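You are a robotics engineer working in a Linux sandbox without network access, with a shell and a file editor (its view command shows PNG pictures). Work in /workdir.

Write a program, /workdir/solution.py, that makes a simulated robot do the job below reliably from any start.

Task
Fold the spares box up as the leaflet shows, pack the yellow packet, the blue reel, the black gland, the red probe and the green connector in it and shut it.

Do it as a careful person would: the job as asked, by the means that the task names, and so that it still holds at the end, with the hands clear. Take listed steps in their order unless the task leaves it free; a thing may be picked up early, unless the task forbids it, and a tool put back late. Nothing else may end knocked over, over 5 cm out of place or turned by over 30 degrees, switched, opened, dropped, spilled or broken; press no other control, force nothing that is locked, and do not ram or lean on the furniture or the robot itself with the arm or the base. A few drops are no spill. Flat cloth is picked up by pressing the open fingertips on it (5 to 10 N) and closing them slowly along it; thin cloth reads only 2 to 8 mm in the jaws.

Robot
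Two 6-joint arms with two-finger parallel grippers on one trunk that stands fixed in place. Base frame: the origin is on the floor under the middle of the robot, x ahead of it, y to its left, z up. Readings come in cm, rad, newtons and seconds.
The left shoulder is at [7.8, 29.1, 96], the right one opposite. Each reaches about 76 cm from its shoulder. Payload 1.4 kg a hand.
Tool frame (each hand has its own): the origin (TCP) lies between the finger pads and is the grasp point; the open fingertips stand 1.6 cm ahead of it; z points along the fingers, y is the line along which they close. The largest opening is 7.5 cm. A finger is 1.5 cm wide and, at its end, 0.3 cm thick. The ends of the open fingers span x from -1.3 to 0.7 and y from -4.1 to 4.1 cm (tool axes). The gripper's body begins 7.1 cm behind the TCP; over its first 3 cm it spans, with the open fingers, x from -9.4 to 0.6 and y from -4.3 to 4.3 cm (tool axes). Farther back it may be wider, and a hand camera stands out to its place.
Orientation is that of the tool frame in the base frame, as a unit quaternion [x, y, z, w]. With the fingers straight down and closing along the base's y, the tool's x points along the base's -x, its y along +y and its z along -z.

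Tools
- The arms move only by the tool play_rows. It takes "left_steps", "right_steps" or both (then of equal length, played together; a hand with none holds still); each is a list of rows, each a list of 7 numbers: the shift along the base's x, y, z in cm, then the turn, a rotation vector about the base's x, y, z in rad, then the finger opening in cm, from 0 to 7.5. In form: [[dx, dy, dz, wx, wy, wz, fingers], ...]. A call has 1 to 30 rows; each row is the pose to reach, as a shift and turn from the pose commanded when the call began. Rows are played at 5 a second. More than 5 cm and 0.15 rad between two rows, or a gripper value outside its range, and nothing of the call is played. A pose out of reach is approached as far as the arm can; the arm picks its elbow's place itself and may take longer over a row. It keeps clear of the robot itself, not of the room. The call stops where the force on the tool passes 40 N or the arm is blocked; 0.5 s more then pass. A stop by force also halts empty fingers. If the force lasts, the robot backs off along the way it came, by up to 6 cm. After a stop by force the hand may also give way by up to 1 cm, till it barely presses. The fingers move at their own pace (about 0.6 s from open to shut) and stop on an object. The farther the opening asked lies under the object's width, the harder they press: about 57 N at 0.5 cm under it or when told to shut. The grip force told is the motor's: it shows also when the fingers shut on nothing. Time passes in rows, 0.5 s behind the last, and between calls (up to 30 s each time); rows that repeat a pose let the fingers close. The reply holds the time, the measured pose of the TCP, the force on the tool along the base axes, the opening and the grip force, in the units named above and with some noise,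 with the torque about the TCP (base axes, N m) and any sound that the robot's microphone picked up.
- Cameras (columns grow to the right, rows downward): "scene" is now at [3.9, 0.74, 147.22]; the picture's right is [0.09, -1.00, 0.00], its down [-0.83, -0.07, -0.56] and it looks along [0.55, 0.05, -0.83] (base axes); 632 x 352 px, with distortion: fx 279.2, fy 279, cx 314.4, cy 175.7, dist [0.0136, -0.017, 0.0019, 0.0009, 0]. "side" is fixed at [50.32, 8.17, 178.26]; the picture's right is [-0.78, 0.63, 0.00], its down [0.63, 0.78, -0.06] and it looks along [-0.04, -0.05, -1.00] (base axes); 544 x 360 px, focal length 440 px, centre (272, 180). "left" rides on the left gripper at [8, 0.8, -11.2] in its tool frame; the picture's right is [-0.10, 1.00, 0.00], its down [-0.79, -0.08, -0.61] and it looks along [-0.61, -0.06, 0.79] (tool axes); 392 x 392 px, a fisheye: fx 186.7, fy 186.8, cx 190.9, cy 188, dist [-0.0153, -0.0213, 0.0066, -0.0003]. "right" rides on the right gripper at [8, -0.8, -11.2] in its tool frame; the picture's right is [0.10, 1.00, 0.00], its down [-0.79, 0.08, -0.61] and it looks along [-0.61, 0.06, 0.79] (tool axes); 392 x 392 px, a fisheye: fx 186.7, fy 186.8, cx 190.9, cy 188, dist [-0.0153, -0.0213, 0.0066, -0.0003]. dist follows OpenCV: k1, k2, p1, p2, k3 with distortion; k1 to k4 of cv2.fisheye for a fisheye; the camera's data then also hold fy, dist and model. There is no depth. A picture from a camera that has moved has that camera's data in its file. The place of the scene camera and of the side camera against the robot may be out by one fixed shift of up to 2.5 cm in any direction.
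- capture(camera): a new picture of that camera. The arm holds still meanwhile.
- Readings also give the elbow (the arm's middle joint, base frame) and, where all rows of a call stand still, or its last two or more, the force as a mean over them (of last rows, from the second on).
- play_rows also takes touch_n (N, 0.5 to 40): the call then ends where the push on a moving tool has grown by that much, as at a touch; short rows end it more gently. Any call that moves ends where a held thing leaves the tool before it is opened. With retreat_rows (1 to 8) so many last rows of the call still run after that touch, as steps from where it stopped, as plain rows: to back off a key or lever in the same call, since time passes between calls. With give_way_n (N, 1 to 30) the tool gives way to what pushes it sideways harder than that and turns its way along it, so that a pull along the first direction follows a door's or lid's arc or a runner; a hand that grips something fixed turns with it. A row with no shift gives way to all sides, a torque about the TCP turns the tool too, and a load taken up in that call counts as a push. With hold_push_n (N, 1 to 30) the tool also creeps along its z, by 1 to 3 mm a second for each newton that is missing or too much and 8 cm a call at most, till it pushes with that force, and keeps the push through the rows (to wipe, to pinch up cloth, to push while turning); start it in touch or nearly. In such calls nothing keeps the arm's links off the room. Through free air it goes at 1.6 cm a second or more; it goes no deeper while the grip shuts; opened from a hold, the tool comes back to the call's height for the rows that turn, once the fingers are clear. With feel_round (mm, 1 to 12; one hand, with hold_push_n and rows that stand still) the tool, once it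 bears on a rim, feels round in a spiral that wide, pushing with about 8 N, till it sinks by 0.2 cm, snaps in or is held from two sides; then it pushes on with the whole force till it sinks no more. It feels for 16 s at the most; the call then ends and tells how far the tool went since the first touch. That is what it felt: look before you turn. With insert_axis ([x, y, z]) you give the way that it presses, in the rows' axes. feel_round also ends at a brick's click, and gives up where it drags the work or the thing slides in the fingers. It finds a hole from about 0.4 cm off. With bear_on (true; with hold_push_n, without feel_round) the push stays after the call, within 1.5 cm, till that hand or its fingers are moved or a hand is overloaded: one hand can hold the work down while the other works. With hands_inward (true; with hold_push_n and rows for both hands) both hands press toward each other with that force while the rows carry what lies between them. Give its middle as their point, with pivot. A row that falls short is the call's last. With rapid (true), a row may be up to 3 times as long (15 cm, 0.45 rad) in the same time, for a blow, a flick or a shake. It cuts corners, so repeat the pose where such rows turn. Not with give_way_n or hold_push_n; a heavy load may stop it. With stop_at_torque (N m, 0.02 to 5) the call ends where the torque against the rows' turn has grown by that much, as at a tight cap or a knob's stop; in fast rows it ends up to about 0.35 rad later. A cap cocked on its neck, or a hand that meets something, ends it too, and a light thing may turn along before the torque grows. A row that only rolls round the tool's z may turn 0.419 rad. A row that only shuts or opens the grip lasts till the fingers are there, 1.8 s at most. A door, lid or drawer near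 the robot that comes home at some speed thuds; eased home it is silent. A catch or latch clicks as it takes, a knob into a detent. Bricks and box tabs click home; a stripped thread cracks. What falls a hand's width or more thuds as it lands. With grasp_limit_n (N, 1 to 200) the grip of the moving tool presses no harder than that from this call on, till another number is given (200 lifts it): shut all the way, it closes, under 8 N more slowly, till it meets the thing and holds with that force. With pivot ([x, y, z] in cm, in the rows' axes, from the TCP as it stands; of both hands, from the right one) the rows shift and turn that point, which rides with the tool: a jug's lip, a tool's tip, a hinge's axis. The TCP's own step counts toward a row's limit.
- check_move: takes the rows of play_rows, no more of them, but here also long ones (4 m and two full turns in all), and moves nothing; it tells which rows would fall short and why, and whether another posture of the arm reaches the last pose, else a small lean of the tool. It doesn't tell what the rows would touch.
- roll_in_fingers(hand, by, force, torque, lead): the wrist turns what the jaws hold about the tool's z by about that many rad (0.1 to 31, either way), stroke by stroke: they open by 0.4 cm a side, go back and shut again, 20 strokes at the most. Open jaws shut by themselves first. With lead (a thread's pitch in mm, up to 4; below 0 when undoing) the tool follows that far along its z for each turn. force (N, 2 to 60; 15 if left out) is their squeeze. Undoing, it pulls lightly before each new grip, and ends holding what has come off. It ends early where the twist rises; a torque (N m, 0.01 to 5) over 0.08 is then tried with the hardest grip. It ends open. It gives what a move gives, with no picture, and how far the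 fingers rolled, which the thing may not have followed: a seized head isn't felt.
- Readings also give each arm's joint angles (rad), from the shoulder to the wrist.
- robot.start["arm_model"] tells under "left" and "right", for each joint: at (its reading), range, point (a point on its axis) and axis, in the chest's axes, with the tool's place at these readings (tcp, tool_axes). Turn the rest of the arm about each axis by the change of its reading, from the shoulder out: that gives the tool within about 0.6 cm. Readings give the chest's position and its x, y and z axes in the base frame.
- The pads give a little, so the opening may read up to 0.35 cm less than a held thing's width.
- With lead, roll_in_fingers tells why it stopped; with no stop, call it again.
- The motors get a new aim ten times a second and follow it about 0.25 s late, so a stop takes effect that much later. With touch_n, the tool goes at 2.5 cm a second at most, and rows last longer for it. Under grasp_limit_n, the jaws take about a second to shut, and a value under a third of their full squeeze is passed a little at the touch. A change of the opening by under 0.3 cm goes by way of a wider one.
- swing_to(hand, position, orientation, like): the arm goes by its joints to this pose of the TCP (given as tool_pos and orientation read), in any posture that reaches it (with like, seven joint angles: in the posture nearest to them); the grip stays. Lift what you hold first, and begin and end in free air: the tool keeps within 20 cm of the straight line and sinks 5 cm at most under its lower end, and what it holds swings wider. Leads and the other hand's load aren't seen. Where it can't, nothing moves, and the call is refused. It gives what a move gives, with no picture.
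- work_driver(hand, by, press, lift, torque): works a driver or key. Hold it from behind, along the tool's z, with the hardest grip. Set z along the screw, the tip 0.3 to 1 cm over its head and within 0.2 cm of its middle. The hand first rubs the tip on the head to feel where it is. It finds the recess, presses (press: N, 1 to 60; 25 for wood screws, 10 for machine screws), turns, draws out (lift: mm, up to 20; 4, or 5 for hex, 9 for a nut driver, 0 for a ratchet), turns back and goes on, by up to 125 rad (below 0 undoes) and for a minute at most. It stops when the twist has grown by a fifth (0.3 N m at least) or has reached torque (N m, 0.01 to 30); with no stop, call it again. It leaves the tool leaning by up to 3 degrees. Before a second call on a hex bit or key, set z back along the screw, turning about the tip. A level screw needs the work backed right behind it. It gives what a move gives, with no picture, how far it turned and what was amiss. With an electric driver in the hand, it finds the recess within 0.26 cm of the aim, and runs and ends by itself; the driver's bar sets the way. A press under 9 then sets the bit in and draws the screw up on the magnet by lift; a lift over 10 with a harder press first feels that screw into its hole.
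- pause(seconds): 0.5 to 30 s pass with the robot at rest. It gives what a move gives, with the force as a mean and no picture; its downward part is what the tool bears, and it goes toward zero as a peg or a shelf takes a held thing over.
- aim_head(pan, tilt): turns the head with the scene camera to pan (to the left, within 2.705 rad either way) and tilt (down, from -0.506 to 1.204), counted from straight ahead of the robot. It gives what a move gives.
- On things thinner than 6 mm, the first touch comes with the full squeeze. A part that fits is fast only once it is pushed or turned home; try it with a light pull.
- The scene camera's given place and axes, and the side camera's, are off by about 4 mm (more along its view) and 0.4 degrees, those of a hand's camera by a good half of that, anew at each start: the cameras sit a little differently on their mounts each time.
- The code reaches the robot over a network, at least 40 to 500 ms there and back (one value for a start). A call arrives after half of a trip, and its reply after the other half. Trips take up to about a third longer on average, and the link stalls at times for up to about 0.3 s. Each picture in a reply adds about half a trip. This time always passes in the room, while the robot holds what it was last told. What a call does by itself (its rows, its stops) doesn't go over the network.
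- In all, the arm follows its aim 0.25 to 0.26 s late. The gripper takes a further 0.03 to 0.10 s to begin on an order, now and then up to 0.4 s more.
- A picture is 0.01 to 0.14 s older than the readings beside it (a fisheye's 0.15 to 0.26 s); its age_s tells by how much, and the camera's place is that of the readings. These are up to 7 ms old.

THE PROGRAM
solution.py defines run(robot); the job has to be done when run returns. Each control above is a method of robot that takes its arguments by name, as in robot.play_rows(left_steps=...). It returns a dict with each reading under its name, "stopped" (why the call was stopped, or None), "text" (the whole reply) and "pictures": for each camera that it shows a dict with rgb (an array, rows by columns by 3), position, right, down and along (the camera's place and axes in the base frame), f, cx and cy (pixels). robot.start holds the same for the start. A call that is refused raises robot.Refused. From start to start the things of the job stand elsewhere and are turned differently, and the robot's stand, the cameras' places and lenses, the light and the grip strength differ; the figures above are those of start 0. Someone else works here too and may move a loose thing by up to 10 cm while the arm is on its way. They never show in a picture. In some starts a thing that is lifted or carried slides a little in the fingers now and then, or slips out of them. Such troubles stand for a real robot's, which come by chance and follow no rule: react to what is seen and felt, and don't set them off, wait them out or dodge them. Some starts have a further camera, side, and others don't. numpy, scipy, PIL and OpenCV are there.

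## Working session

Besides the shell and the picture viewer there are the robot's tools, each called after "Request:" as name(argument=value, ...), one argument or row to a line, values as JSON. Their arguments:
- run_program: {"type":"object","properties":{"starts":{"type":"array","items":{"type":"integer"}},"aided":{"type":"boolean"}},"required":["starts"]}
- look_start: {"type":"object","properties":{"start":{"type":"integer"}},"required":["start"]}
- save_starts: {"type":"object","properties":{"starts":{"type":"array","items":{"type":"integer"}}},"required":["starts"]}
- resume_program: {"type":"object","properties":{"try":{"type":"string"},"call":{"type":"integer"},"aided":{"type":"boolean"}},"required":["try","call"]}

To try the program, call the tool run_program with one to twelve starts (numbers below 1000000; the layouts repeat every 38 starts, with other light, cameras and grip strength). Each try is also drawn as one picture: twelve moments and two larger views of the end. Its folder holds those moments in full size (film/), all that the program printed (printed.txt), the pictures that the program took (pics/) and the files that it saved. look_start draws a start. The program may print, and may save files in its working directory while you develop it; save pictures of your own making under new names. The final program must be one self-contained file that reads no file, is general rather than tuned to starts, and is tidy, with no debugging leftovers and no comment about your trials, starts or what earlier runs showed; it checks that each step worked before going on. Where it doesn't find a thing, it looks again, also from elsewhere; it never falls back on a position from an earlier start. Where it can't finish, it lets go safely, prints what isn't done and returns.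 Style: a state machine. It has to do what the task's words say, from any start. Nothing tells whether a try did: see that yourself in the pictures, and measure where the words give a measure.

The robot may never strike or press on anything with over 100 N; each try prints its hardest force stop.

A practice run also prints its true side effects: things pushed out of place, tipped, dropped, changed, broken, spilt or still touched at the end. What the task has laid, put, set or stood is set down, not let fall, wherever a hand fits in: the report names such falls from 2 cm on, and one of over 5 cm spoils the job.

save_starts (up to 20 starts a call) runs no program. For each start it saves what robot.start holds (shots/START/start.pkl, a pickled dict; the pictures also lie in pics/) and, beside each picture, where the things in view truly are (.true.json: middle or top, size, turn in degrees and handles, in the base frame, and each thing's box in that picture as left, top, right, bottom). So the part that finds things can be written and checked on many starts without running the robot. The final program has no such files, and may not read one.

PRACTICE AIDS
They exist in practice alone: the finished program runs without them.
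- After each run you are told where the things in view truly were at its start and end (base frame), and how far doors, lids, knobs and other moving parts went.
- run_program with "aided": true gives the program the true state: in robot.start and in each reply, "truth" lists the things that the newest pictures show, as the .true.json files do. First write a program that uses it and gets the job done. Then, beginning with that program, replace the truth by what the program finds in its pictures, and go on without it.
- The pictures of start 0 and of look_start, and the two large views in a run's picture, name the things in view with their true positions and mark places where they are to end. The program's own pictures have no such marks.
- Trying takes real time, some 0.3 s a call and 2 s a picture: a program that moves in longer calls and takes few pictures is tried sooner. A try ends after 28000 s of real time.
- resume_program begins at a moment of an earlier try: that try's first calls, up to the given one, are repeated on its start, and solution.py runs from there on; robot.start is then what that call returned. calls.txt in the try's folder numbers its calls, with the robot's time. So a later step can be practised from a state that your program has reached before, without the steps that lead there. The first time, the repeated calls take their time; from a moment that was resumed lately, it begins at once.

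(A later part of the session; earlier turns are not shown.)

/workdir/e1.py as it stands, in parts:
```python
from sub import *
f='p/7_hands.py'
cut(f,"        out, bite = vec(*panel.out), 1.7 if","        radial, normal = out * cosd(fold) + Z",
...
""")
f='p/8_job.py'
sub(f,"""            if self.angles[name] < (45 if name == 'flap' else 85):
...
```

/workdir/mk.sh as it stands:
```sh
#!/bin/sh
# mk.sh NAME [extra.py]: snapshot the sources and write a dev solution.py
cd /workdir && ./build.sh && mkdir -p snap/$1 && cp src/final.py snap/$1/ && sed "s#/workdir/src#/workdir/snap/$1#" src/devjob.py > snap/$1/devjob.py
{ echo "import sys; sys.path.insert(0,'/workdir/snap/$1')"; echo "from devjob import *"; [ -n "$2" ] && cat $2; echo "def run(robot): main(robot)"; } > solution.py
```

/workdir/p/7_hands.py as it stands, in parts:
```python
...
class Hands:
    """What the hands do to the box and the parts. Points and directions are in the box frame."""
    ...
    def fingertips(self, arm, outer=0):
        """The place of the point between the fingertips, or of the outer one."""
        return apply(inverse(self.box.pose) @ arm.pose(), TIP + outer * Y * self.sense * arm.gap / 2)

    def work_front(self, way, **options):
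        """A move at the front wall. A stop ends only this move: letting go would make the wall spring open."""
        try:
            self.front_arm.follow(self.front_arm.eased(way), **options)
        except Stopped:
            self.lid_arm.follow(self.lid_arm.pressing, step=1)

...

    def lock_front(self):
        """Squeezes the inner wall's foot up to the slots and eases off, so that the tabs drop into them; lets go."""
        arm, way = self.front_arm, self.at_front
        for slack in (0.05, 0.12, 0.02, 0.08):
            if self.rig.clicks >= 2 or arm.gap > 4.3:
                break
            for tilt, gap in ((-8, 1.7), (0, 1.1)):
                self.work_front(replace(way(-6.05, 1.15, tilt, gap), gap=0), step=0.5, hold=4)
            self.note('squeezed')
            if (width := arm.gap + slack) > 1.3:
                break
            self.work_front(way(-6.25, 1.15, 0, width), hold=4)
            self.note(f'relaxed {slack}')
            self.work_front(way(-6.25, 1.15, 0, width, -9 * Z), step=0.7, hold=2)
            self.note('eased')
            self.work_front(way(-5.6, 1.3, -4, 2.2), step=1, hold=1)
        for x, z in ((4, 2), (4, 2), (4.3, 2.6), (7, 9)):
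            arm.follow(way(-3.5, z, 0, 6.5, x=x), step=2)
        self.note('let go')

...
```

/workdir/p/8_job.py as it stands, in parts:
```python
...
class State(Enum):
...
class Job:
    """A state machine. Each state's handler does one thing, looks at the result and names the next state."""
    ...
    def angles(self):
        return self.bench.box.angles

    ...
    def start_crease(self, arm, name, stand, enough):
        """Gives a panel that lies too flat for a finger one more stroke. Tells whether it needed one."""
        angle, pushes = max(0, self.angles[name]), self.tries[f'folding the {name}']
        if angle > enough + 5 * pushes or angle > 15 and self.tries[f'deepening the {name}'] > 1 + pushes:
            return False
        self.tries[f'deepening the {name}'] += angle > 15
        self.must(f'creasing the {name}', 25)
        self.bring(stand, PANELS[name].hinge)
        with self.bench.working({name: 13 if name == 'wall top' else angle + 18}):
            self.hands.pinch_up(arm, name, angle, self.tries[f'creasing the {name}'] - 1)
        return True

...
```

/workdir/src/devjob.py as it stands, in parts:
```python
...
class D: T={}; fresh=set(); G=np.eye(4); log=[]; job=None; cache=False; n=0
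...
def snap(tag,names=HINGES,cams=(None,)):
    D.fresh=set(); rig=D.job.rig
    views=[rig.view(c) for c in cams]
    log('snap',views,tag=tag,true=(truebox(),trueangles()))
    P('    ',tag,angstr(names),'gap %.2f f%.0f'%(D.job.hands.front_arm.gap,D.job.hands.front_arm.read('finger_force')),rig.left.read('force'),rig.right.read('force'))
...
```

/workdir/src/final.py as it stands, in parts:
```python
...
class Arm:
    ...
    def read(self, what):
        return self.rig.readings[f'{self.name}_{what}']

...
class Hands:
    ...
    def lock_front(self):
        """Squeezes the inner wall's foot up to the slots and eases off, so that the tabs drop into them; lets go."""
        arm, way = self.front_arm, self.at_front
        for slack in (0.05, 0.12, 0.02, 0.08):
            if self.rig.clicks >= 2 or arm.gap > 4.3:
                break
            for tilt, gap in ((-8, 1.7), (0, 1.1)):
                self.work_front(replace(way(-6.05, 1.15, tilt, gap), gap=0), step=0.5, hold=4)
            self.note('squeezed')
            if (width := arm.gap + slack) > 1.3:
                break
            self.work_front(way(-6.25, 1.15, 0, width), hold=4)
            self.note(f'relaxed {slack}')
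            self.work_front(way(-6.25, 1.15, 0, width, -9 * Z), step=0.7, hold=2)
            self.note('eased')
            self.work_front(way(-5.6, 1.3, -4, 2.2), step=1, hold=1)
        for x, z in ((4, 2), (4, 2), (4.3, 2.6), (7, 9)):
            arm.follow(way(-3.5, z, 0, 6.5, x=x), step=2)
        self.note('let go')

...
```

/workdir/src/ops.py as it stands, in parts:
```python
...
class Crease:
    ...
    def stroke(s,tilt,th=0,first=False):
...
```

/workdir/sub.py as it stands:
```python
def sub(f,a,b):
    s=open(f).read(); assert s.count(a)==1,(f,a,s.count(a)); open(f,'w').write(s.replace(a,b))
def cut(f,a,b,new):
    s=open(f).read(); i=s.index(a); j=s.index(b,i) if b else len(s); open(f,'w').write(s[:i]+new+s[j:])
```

```bash
cd /workdir && cat q21.py | head -20; python3 q21.py wing 068 | cut -c1-200
```

```text
import sys,glob
from tr import *
for run in sys.argv[2:]:
  for d in sorted(glob.glob(f'runs/{run}_start*')):
    s=int(d.split('start')[1])
    try: L=load(run,s,'log'); T=load(run,s)
    except Exception: continue
    looks=[e for e in L if e['kind']=='look' and 'true' in e]; out=[]
    for a,b in zip(looks,looks[1:]):
        names=[n for n in b['hoped'] if sys.argv[1] in n]
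        if len(names)!=1: continue
        n=names[0]
        R=[r for r in T if a['n']<r['n']<b['n']]
        op='P' if any('push_over' in r['who'] for r in R) else 'c' if any('pinch_up' in r['who'] for r in R) else None
        if not op: continue
        rot=np.degrees(difference(a['got'][0],b['got'][0])[5])
        out.append('%s%s%.0f/%.0f'%(op,n[0],b['got'][1][n],b['true'][1].get(n,-99))+('(r%.0f)'%rot if abs(rot)>2 else ''))
    print(run,s,*out)
068 104 cl3/5 cl15/16 cl28/29 cr12/13 cr28/30 Pl104/103 Pr104/103
068 105
068 76 cl3/3 cl3/3 cl3/3 cl4/3 cl23/24 cr20/22 cr42/42 Pl101/103 Pr106/103
068 78 cl2/2 cl22/24 cr13/14 cr31/32 Pl104/103 Pr104/102
068 79 cl2/3 cl21/23 cl38/38(r-2) cr18/21 cr41/40 Pl100/103 Pr104/103
068 80 cl10/12 cl28/30 cr20/22 cr40/40 Pl103/103 Pr106/103
068 84 cl6/7 cl25/26 cr14/16 cr31/32 Pl103/103 Pr106/103
068 85 cl-1/0 cl-0/1 cl2/3 cl22/23 cr12/14 cr32/33 Pl100/103 Pr37/34(r14) Pr36/34(r13) cr70/70 Pr60/64 Pr64/66 Pr70/67 Pr70/68 Pr72/70 Pr70/71 Pr74/72 Pr74/73 cr98/92
068 92 cl14/15 cl30/31 cr21/24 cr41/42 Pl103/103 Pr60/62(r3) Pr104/103
068 97 cl1/1 cl1/1 cl21/22 cr16/18 cr32/33 Pl101/103 Pr106/103
```

```bash
cd /workdir && cat q16.py; python3 q16.py 068 85 | cut -c1-190 | head -50; python3 q16.py 068 92 | cut -c1-190 | head -14;
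```

```text
from tr import *
run=sys.argv[1]
for s in sys.argv[2:]:
    R=load(run,s); txt=open(f'runs/{run}_start{s}/printed.txt').read()
    print('==',s)
    for r in R:
        if 'push_over' in r['who'] and 'wings' in r['who']+['wings']*0 or ('push_over' in r['who'] and r['n']>350):
            B=inverse(r['box'])
            for n,a in r['arms'].items():
                if a['goal'] is None or a['goal'][0] is None: continue
                G,gap,push,at=a['goal']; d=difference(a['read'],a['cmd'])
                if norm(push)>5 and abs(apply(B@G,at)[0])>3: print(r['n'],n[0],'goal',apply(B@G,at),'is',apply(B@a['pose'],at),'push',(B[:3,:3]@push).round(1),'rot',np.degrees(B[:3,:3]@difference(G,a['pose'])[3:]).round(0),'cmd %.1f/%.0f'%(norm(d[:3]),np.degrees(norm(d[3:]))),'F',(B[:3,:3]@a['force']).round(0),'z',(B[:3,:3]@G[:3,2]).round(1),'x',(B[:3,:3]@G[:3,0]).round(1))
== 85
417 l goal [-6.  -3.   2.3] is [-6.54 -2.85  2.74] push [  5.9   0.  -11.1] rot [ 1.  1. -0.] cmd 8.7/17 F [-6.  1.  8.] z [ 0.   0.3 -1. ] x [-0.  -1.  -0.3]
432 r goal [6.  3.  2.3] is [6.02 3.03 2.59] push [ -7.2  -0.  -13.5] rot [ 1.  1. -0.] cmd 4.2/6 F [ 7. -0. 14.] z [-0.  -0.3 -1. ] x [ 0.   1.  -0.3]
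710 r goal [-6.59 21.    1.1 ] is [-5.97 21.36  0.6 ] push [ 7.  -0.  -9.4] rot [ 1. -1.  1.] cmd 7.6/15 F [-6.  0.  9.] z [ 0.  -0.3 -1. ] x [-0.  -1.   0.3]
728 r goal [ 6.61 21.    1.18] is [ 8.27 22.77 -0.07] push [-7.1  0.  -9.7] rot [ 4. -3. -0.] cmd 6.7/14 F [7. 2. 3.] z [ 0.  -0.5 -0.9] x [ 0.   0.9 -0.5]
773 r goal [ 6.59 21.    1.1 ] is [ 8.73 22.34 -0.17] push [-7.1 -0.  -9.7] rot [ 4. -4.  0.] cmd 6.8/14 F [10.  3. 10.] z [-0.  -0.3 -1. ] x [ 0.  -1.   0.3]
854 r goal [ 6.59 21.    1.1 ] is [ 1.5  22.89  0.89] push [-7.1 -0.  -9.7] rot [ 5. 10. -2.] cmd 0.5/1 F [-0.  0. -1.] z [-0.  -0.3 -1. ] x [ 0.  -1.   0.3]
871 r goal [ 6.59 21.    1.1 ] is [ 1.36 22.85  0.73] push [-7.1 -0.  -9.7] rot [ 5. 10. -2.] cmd 0.2/0 F [-0.  0.  0.] z [-0.  -0.3 -1. ] x [ 0.  -1.   0.3]
888 r goal [ 6.59 21.    1.1 ] is [ 1.52 22.85  0.67] push [-7.1 -0.  -9.7] rot [ 5. 10. -2.] cmd 0.2/0 F [1. 0. 1.] z [-0.  -0.3 -1. ] x [ 0.  -1.   0.3]
909 r goal [ 6.59 21.    1.1 ] is [ 1.28 22.99  0.81] push [-7.1 -0.  -9.7] rot [ 6. 10. -3.] cmd 0.2/0 F [-1. -0.  1.] z [-0.  -0.3 -1. ] x [ 0.  -1.   0.3]
927 r goal [ 6.59 21.    1.1 ] is [ 1.93 22.79  0.46] push [-7.1 -0.  -9.7] rot [ 5.  9. -2.] cmd 0.5/1 F [-1.  1.  1.] z [-0.  -0.3 -1. ] x [ 0.  -1.   0.3]
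947 r goal [ 6.59 21.    1.1 ] is [ 1.66 22.91  0.39] push [-7.1 -0.  -9.7] rot [ 6. 10. -2.] cmd 0.3/1 F [ 1. -0.  1.] z [-0.  -0.3 -1. ] x [ 0.  -1.   0.3]
967 r goal [ 6.59 21.    1.1 ] is [ 1.44 22.8   0.52] push [-7.1 -0.  -9.7] rot [ 5. 10. -2.] cmd 0.3/0 F [ 1. -1.  0.] z [-0.  -0.3 -1. ] x [ 0.  -1.   0.3]
985 r goal [ 6.59 21.    1.1 ] is [ 1.66 22.97  0.7 ] push [-7.1 -0.  -9.7] rot [ 5. 10. -2.] cmd 0.3/1 F [ 1. -1.  1.] z [-0.  -0.3 -1. ] x [ 0.  -1.   0.3]
== 92
354 l goal [-6.  -3.   2.3] is [-6.55 -3.16  2.27] push [  5.9   0.  -11.1] rot [-0.  1. -0.] cmd 9.0/17 F [-7.  0. 11.] z [ 0.   0.3 -1. ] x [-0.  -1.  -0.3]
370 r goal [6.  3.  2.3] is [6.04 3.08 2.7 ] push [ -7.2  -0.  -13.5] rot [ 1.  1. -0.] cmd 4.0/6 F [ 8. -1. 13.] z [-0.  -0.3 -1. ] x [ 0.   1.  -0.3]
687 r goal [-6.59 21.    1.1 ] is [-6.92 21.17  0.7 ] push [ 6.9  0.  -9.3] rot [1. 0. 0.] cmd 8.4/17 F [-7.  0.  8.] z [-0.  -0.3 -1. ] x [-0.  -1.   0.3]
707 r goal [ 6.59 21.    1.1 ] is [ 7.81 21.29  0.59] push [-7.1 -0.  -9.7] rot [ 1. -2.  0.] cmd 6.4/14 F [ 8. -2.  8.] z [-0.  -0.3 -1. ] x [ 0.  -1.   0.3]
725 r goal [ 6.59 21.    1.1 ] is [ 6.   21.39  0.78] push [-7.1 -0.  -9.7] rot [ 2.  1. -1.] cmd 4.5/9 F [ 8. -1.  9.] z [-0.  -0.3 -1. ] x [ 0.  -1.   0.3]
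```

```bash
cd /workdir && python3 tr.py 068 85 698 732 | cut -c1-170; echo; python3 tr.py 068 85 842 856 | cut -c1-170; echo;  python3 tr.py 068 97 575 615 | grep -n "push_over\|follow" | cut -c1-170 | tail -8
```

```text
701 l travel goal [-0.    9.    8.28] is [0.01 9.11 8.61] rot [ 0. -0.  0.] cmd 0.4/1 gap 0 0.02 43.5 F [0. 1. 1.] 
702 l settle goal [-0.    9.    1.08] is [-0.02  9.23  1.62] rot [ 0. -0. -0.] cmd 0.6/1 gap 0 0.02 43.4 F [-0. -1.  1.] 
703 l settle goal [-0.    9.    1.08] is [0.06 8.93 1.11] rot [-0. -0.  0.] cmd 0.5/0 gap 0 0.02 44.2 F [ 0.  1. -0.] 
705 l follow goal [-0.    9.    0.28] is [0.06 9.4  0.44] rot [ 1.  0. -0.] cmd 10.7/15 gap 0 0.02 43.1 F [ 1.  1. 20.] 
707 r travel goal [-15.25  21.     8.45] is [-15.32  21.15   8.61] rot [-0.  0.  0.] cmd 0.2/0 gap 0 2.43 0.0 F [ 5. -1. -0.] 
708 r settle goal [-15.25  21.     1.15] is [-15.18  20.91   1.36] rot [-0.  0.  0.] cmd 0.2/0 gap 0 0.0 44.1 F [5. 0. 1.] 
709 r settle goal [-15.25  21.     1.15] is [-15.23  20.96   1.25] rot [-0.  0.  0.] cmd 0.3/0 gap 0 0.0 45.2 F [1. 0. 1.] 
710 r push_over goal [-6.59 21.    1.1 ] is [-5.97 21.36  0.6 ] rot [ 1. -1.  1.] cmd 7.6/15 gap 0 0.0 44.5 F [-6.  0.  9.] 
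712 r push_over goal [-10.58  24.     7.73] is [-10.48  23.84   7.31] rot [ 0. -1. -0.] cmd 0.5/1 gap 0 0.0 44.3 F [ 1.  1. -0.] 
713 l follow goal [0.44 7.8  7.8 ] is [0.73 7.84 7.44] rot [-0. -0.  0.] cmd 0.5/1 gap None 0.02 43.2 F [ 2. -2. -1.] 
715 l travel goal [  6.61 -21.85  20.  ] is [  6.53 -21.8   20.04] rot [-0. -0.  0.] cmd 0.2/0 gap None 0.02 43.3 F [-0.  1. -0.] 
715 r travel goal [ 5.39 30.13 20.  ] is [ 5.33 30.07 19.94] rot [ 0. -0. -0.] cmd 0.1/0 gap None 0.0 44.6 F [-0.  0. -0.] 
719 l travel goal [-0.    9.    8.28] is [0.12 9.14 8.65] rot [ 0.  0. -0.] cmd 0.4/1 gap 0 0.02 43.7 F [-2.  2.  0.] 
720 l settle goal [-0.    9.    1.08] is [0.05 9.1  1.29] rot [ 0.  0. -0.] cmd 0.3/0 gap 0 0.02 43.5 F [ 3. -3. -0.] 
721 l settle goal [-0.    9.    1.08] is [0.02 9.06 1.28] rot [ 0.  0. -0.] cmd 0.4/1 gap 0 0.02 43.4 F [-0. -0.  0.] 
722 l settle goal [-0.    9.    1.08] is [0.09 8.94 0.98] rot [-0. -0.  0.] cmd 0.3/0 gap 0 0.02 43.3 F [ 0. -0.  0.] 
724 l follow goal [-0.    9.    0.28] is [0.21 9.38 0.44] rot [ 0. -0. -0.] cmd 10.5/15 gap 0 0.02 43.2 F [ 1.  0. 21.] 
725 r travel goal [14.5  21.    8.45] is [14.29 20.99  8.71] rot [-0.  0.  0.] cmd 0.3/1 gap 0 0.0 44.6 F [0. 1. 1.] 
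726 r settle goal [14.5  21.    1.15] is [14.3  20.88  1.36] rot [-0.  0.  0.] cmd 0.3/0 gap 0 0.0 45.8 F [-0.  0.  0.] 
727 r settle goal [14.5  21.    1.15] is [14.51 21.03  1.12] rot [-0. -0. -0.] cmd 0.2/0 gap 0 0.0 44.5 F [-0.  0.  1.] 
728 r push_over goal [ 6.61 21.    1.18] is [ 8.27 22.77 -0.07] rot [ 4. -3. -0.] cmd 6.7/14 gap 0 0.0 44.0 F [7. 2. 3.] 
730 r push_over goal [10.58 24.    7.73] is [10.77 24.06  7.55] rot [ 1. -0.  0.] cmd 0.3/1 gap 0 0.0 44.5 F [ 0. -0. -1.] 
731 l follow goal [-0.56  7.26  7.83] is [-0.29  7.17  7.51] rot [-0. -0. -0.] cmd 0.4/0 gap None 0.02 43.6 F [ 2. -2.  0.] 
732 l travel goal [  6.93 -21.77  20.  ] is [  7.12 -21.68  19.79] rot [-0. -1.  0.] cmd 0.3/1 gap None 0.02 43.4 F [-1.  0.  0.] 
732 r travel goal [ 5.07 30.2  20.  ] is [ 5.15 30.17 19.92] rot [ 0.  0. -0.] cmd 0.1/0 gap None 0.0 44.6 F [ 1. -1.  0.] 

842 l settle goal [0.   9.   1.08] is [0.2  9.03 1.52] rot [ 0.  0. -0.] cmd 0.5/1 gap 0 0.02 43.6 F [ 2. -2.  1.] 
843 l settle goal [0.   9.   1.08] is [0.15 8.9  0.96] rot [-0. -0. -0.] cmd 0.4/0 gap 0 0.02 42.9 F [-0.  1.  0.] 
844 l settle goal [0.   9.   1.08] is [-0.    9.12  0.91] rot [0. 0. 0.] cmd 0.3/0 gap 0 0.02 42.9 F [ 2. -3.  1.] 
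845 l settle goal [0.   9.   1.08] is [-0.19  8.97  0.93] rot [0. 0. 0.] cmd 0.1/0 gap 0 0.02 43.5 F [ 0. -0. -1.] 
846 l settle goal [0.   9.   1.08] is [0.02 8.88 0.88] rot [-0. -0.  0.] cmd 0.2/0 gap 0 0.02 43.2 F [-1.  2. -0.] 
848 l follow goal [0.   9.   0.28] is [-0.06  9.58  0.47] rot [ 1.  0. -1.] cmd 10.8/16 gap 0 0.02 43.5 F [-0.  0. 18.] 
850 r travel goal [12.64 21.   10.15] is [12.63 20.94 10.29] rot [-0.  0. -0.] cmd 0.1/1 gap 0 0.08 0.1 F [-1.  1.  1.] 
851 r settle goal [12.64 21.    2.85] is [12.6  20.86  2.94] rot [-0.  1. -0.] cmd 0.1/1 gap 0 0.08 0.1 F [0. 0. 1.] 
852 r settle goal [12.64 21.    2.85] is [12.89 20.93  2.74] rot [ 0. -0.  0.] cmd 0.3/0 gap 0 0.08 0.0 F [0. 0. 0.] 
853 r settle goal [12.64 21.    2.85] is [12.73 21.04  2.78] rot [ 0. -0. -0.] cmd 0.3/0 gap 0 0.08 0.0 F [ 1.  0. -1.] 
854 r push_over goal [ 6.59 21.    1.1 ] is [ 1.5  22.89  0.89] rot [ 5. 10. -2.] cmd 0.5/1 gap 0 0.08 0.0 F [-0.  0. -1.] 
856 r push_over goal [10.58 24.    7.73] is [10.73 23.88  7.64] rot [-0. -0. -0.] cmd 0.2/0 gap 0 0.08 0.0 F [ 2. -1.  1.] 

1:575 r push_over goal [10.58 24.    7.73] is [10.86 23.9   7.54] rot [-0. -0. -0.] cmd 0.3/0 gap 0 0.03 6.5 F [-0.  1. -2.] 
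2:576 l follow goal [0.28 7.67 7.54] is [0.43 7.56 7.25] rot [-0. -0.  0.] cmd 0.3/1 gap None 0.01 38.5 F [-0. -0. -1.] 
26:599 l follow goal [-0.   14.5   0.28] is [ 0.07 14.88  0.27] rot [ 1.  0. -1.] cmd 13.6/20 gap 0 0.01 38.5 F [ 0. -1. 19.] 
30:603 r push_over goal [ 0.5  25.2   3.17] is [ 0.78 24.74  2.85] rot [-1. -1.  0.] cmd 2.0/4 gap 0 0.03 5.8 F [-1.  4. -1.] 
36:609 r push_over goal [ 0.5  32.21  7.74] is [ 0.86 32.03  7.52] rot [-0. -1.  0.] cmd 0.4/1 gap 0 0.03 6.4 F [ 0.  0. -1.] 
37:610 l follow goal [ 0.4  12.66  7.26] is [ 0.4  12.76  7.01] rot [-0.  0.  0.] cmd 0.3/0 gap None 0.01 38.9 F [-3.  4. -1.] 
```

```bash
cd /workdir && cat > e2.py <<'E'
from sub import *
f='p/7_hands.py'
cut(f,"    def lock_front(self):","        for x, z in ((4, 2), (4, 2)",
'''    def lock_front(self):
        """Squeezes the inner wall's foot up to the slots and strokes it down under a light grip, till its tabs are in."""
        arm, way = self.front_arm, self.at_front
        for grip in (6, 3, 9, 5, 2, 7):
            if self.rig.clicks >= 2 or arm.gap > 4.3:
                break
            for tilt, gap in ((-8, 1.7), (0, 1.1)):
                self.work_front(replace(way(-6.05, 1.15, tilt, gap), gap=0), step=0.5, hold=4, grasp_limit_n=200)
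            self.note('squeezed')
            if arm.gap > 1.25:
                break
            self.work_front(way(-6.7, 1.15), hold=4, grasp_limit_n=grip)
            self.note(f'relaxed {grip}')
            self.work_front(way(-6.7, 1.15, push=-14 * Z), step=0.7, hold=2)
            self.note('eased')
            self.work_front(way(-5.6, 1.3, -4, 2.2), step=1, hold=1)
''')
f='p/8_job.py'
sub(f,'''        """Gives a panel that lies too flat for a finger one more stroke. Tells whether it needed one."""
        angle, pushes = max(0, self.angles[name]), self.tries[f'folding the {name}']
        if angle > enough + 5 * pushes or angle''','''        """Gives one more stroke to a panel that lies too flat for a finger, or to a wing that the finger has slid off.
        Tells whether it needed one."""
        angle, pushes = max(0, self.angles[name]), self.tries[f'folding the {name}']
        enough = 84.9 if pushes and 'wing' in name else enough + 5 * pushes
        if angle > enough or angle''')
E
python3 e2.py && grep -n "grasp_limit" p/*.py | cut -c1-170; cat > x6.py <<'E'
D.cache=True
F=('front wall','wall top','inner wall','left side','right side','left front ear','right front ear')
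def note(s,tag):
    if tag.split()[0] in ('rolled','down','squeezed','relaxed','pressed','eased','let'): snap(tag+' '+str(s.fingertips(s.front_arm)),F,cams=(None,))
Hands.note=note
Job.wings=lambda s: State.DONE
E
./mk.sh j x6.py; ls cal | tr '\n' ' '
```

```text
p/2_arm.py:235:        self.follow(way.moved(-0.5 * Z), way, step=0.4, hold=1, grasp_limit_n=200)
p/7_hands.py:59:        self.rig.move({arm: [path[0].moved(-0.5 * Z), path[0]] for arm, path in paths.items()}, 0.5, grasp_limit_n=200)
p/7_hands.py:112:        arm.go(way(level, span(level, start), force, order=shut), hold=3, grasp_limit_n=7)
p/7_hands.py:120:        arm.go(way(3.5 * flat, gap, force, order=shut), grasp_limit_n=11)
p/7_hands.py:227:        arm.go(*ways[2:13], step=1.3, hold=6, ramp=True, grasp_limit_n=25)
p/7_hands.py:262:        arm.follow(*ways, step=1.2, ramp=True, grasp_limit_n=200)
p/7_hands.py:283:        self.front_arm.go(way, step=1.2, grasp_limit_n=200)
p/7_hands.py:292:                self.work_front(replace(way(-6.05, 1.15, tilt, gap), gap=0), step=0.5, hold=4, grasp_limit_n=200)
p/7_hands.py:296:            self.work_front(way(-6.7, 1.15), hold=4, grasp_limit_n=grip)
p/7_hands.py:329:        arm.grip(0, hold=4, grasp_limit_n=20)
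p/7_hands.py:363:                      step=1.5, grasp_limit_n=200)
p/7_hands.py:470:        arm.grip(0, hold=4, grasp_limit_n=30)
0.pkl 2.pkl 25.pkl 33.pkl new_0.pkl new_1.pkl new_10.pkl new_104.pkl new_105.pkl new_11.pkl new_12.pkl new_13.pkl new_14.pkl new_15.pkl new_16.pkl new_17.pkl new_18.pkl new_19.pkl new_2.pkl new_20.pkl new_21.pkl new_22.pkl new_23.pkl new_24.pkl new_25.pkl new_26.pkl new_27.pkl new_28.pkl new_29.pkl new_3.pkl new_30.pkl new_31.pkl new_32.pkl new_33.pkl new_34.pkl new_35.pkl new_36.pkl new_37.pkl new_39.pkl new_4.pkl new_44.pkl new_5.pkl new_50.pkl new_52.pkl new_54.pkl new_58.pkl new_6.pkl new_65.pkl new_66.pkl new_67.pkl new_68.pkl new_7.pkl new_71.pkl new_74.pkl new_76.pkl new_77.pkl new_78.pkl new_79.pkl new_8.pkl new_80.pkl new_84.pkl new_85.pkl new_9.pkl new_92.pkl new_97.pkl views_25.pkl views_33.pkl 
```

```bash
cd /workdir && python3 - <<'E'
from sub import *
f='p/7_hands.py'
sub(f,"gap=0), step=0.5, hold=4, grasp_limit_n=200)","gap=0), step=0.5, hold=4)")
sub(f,"self.work_front(way(-5.6, 1.3, -4, 2.2), step=1, hold=1)","self.work_front(way(-5.6, 1.3, -4, 2.2), step=1, hold=1, grasp_limit_n=200)")
E
./mk.sh j x6.py; python3 -c "import ast;ast.parse(open('src/final.py').read())"
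```

```text
(no output)
```

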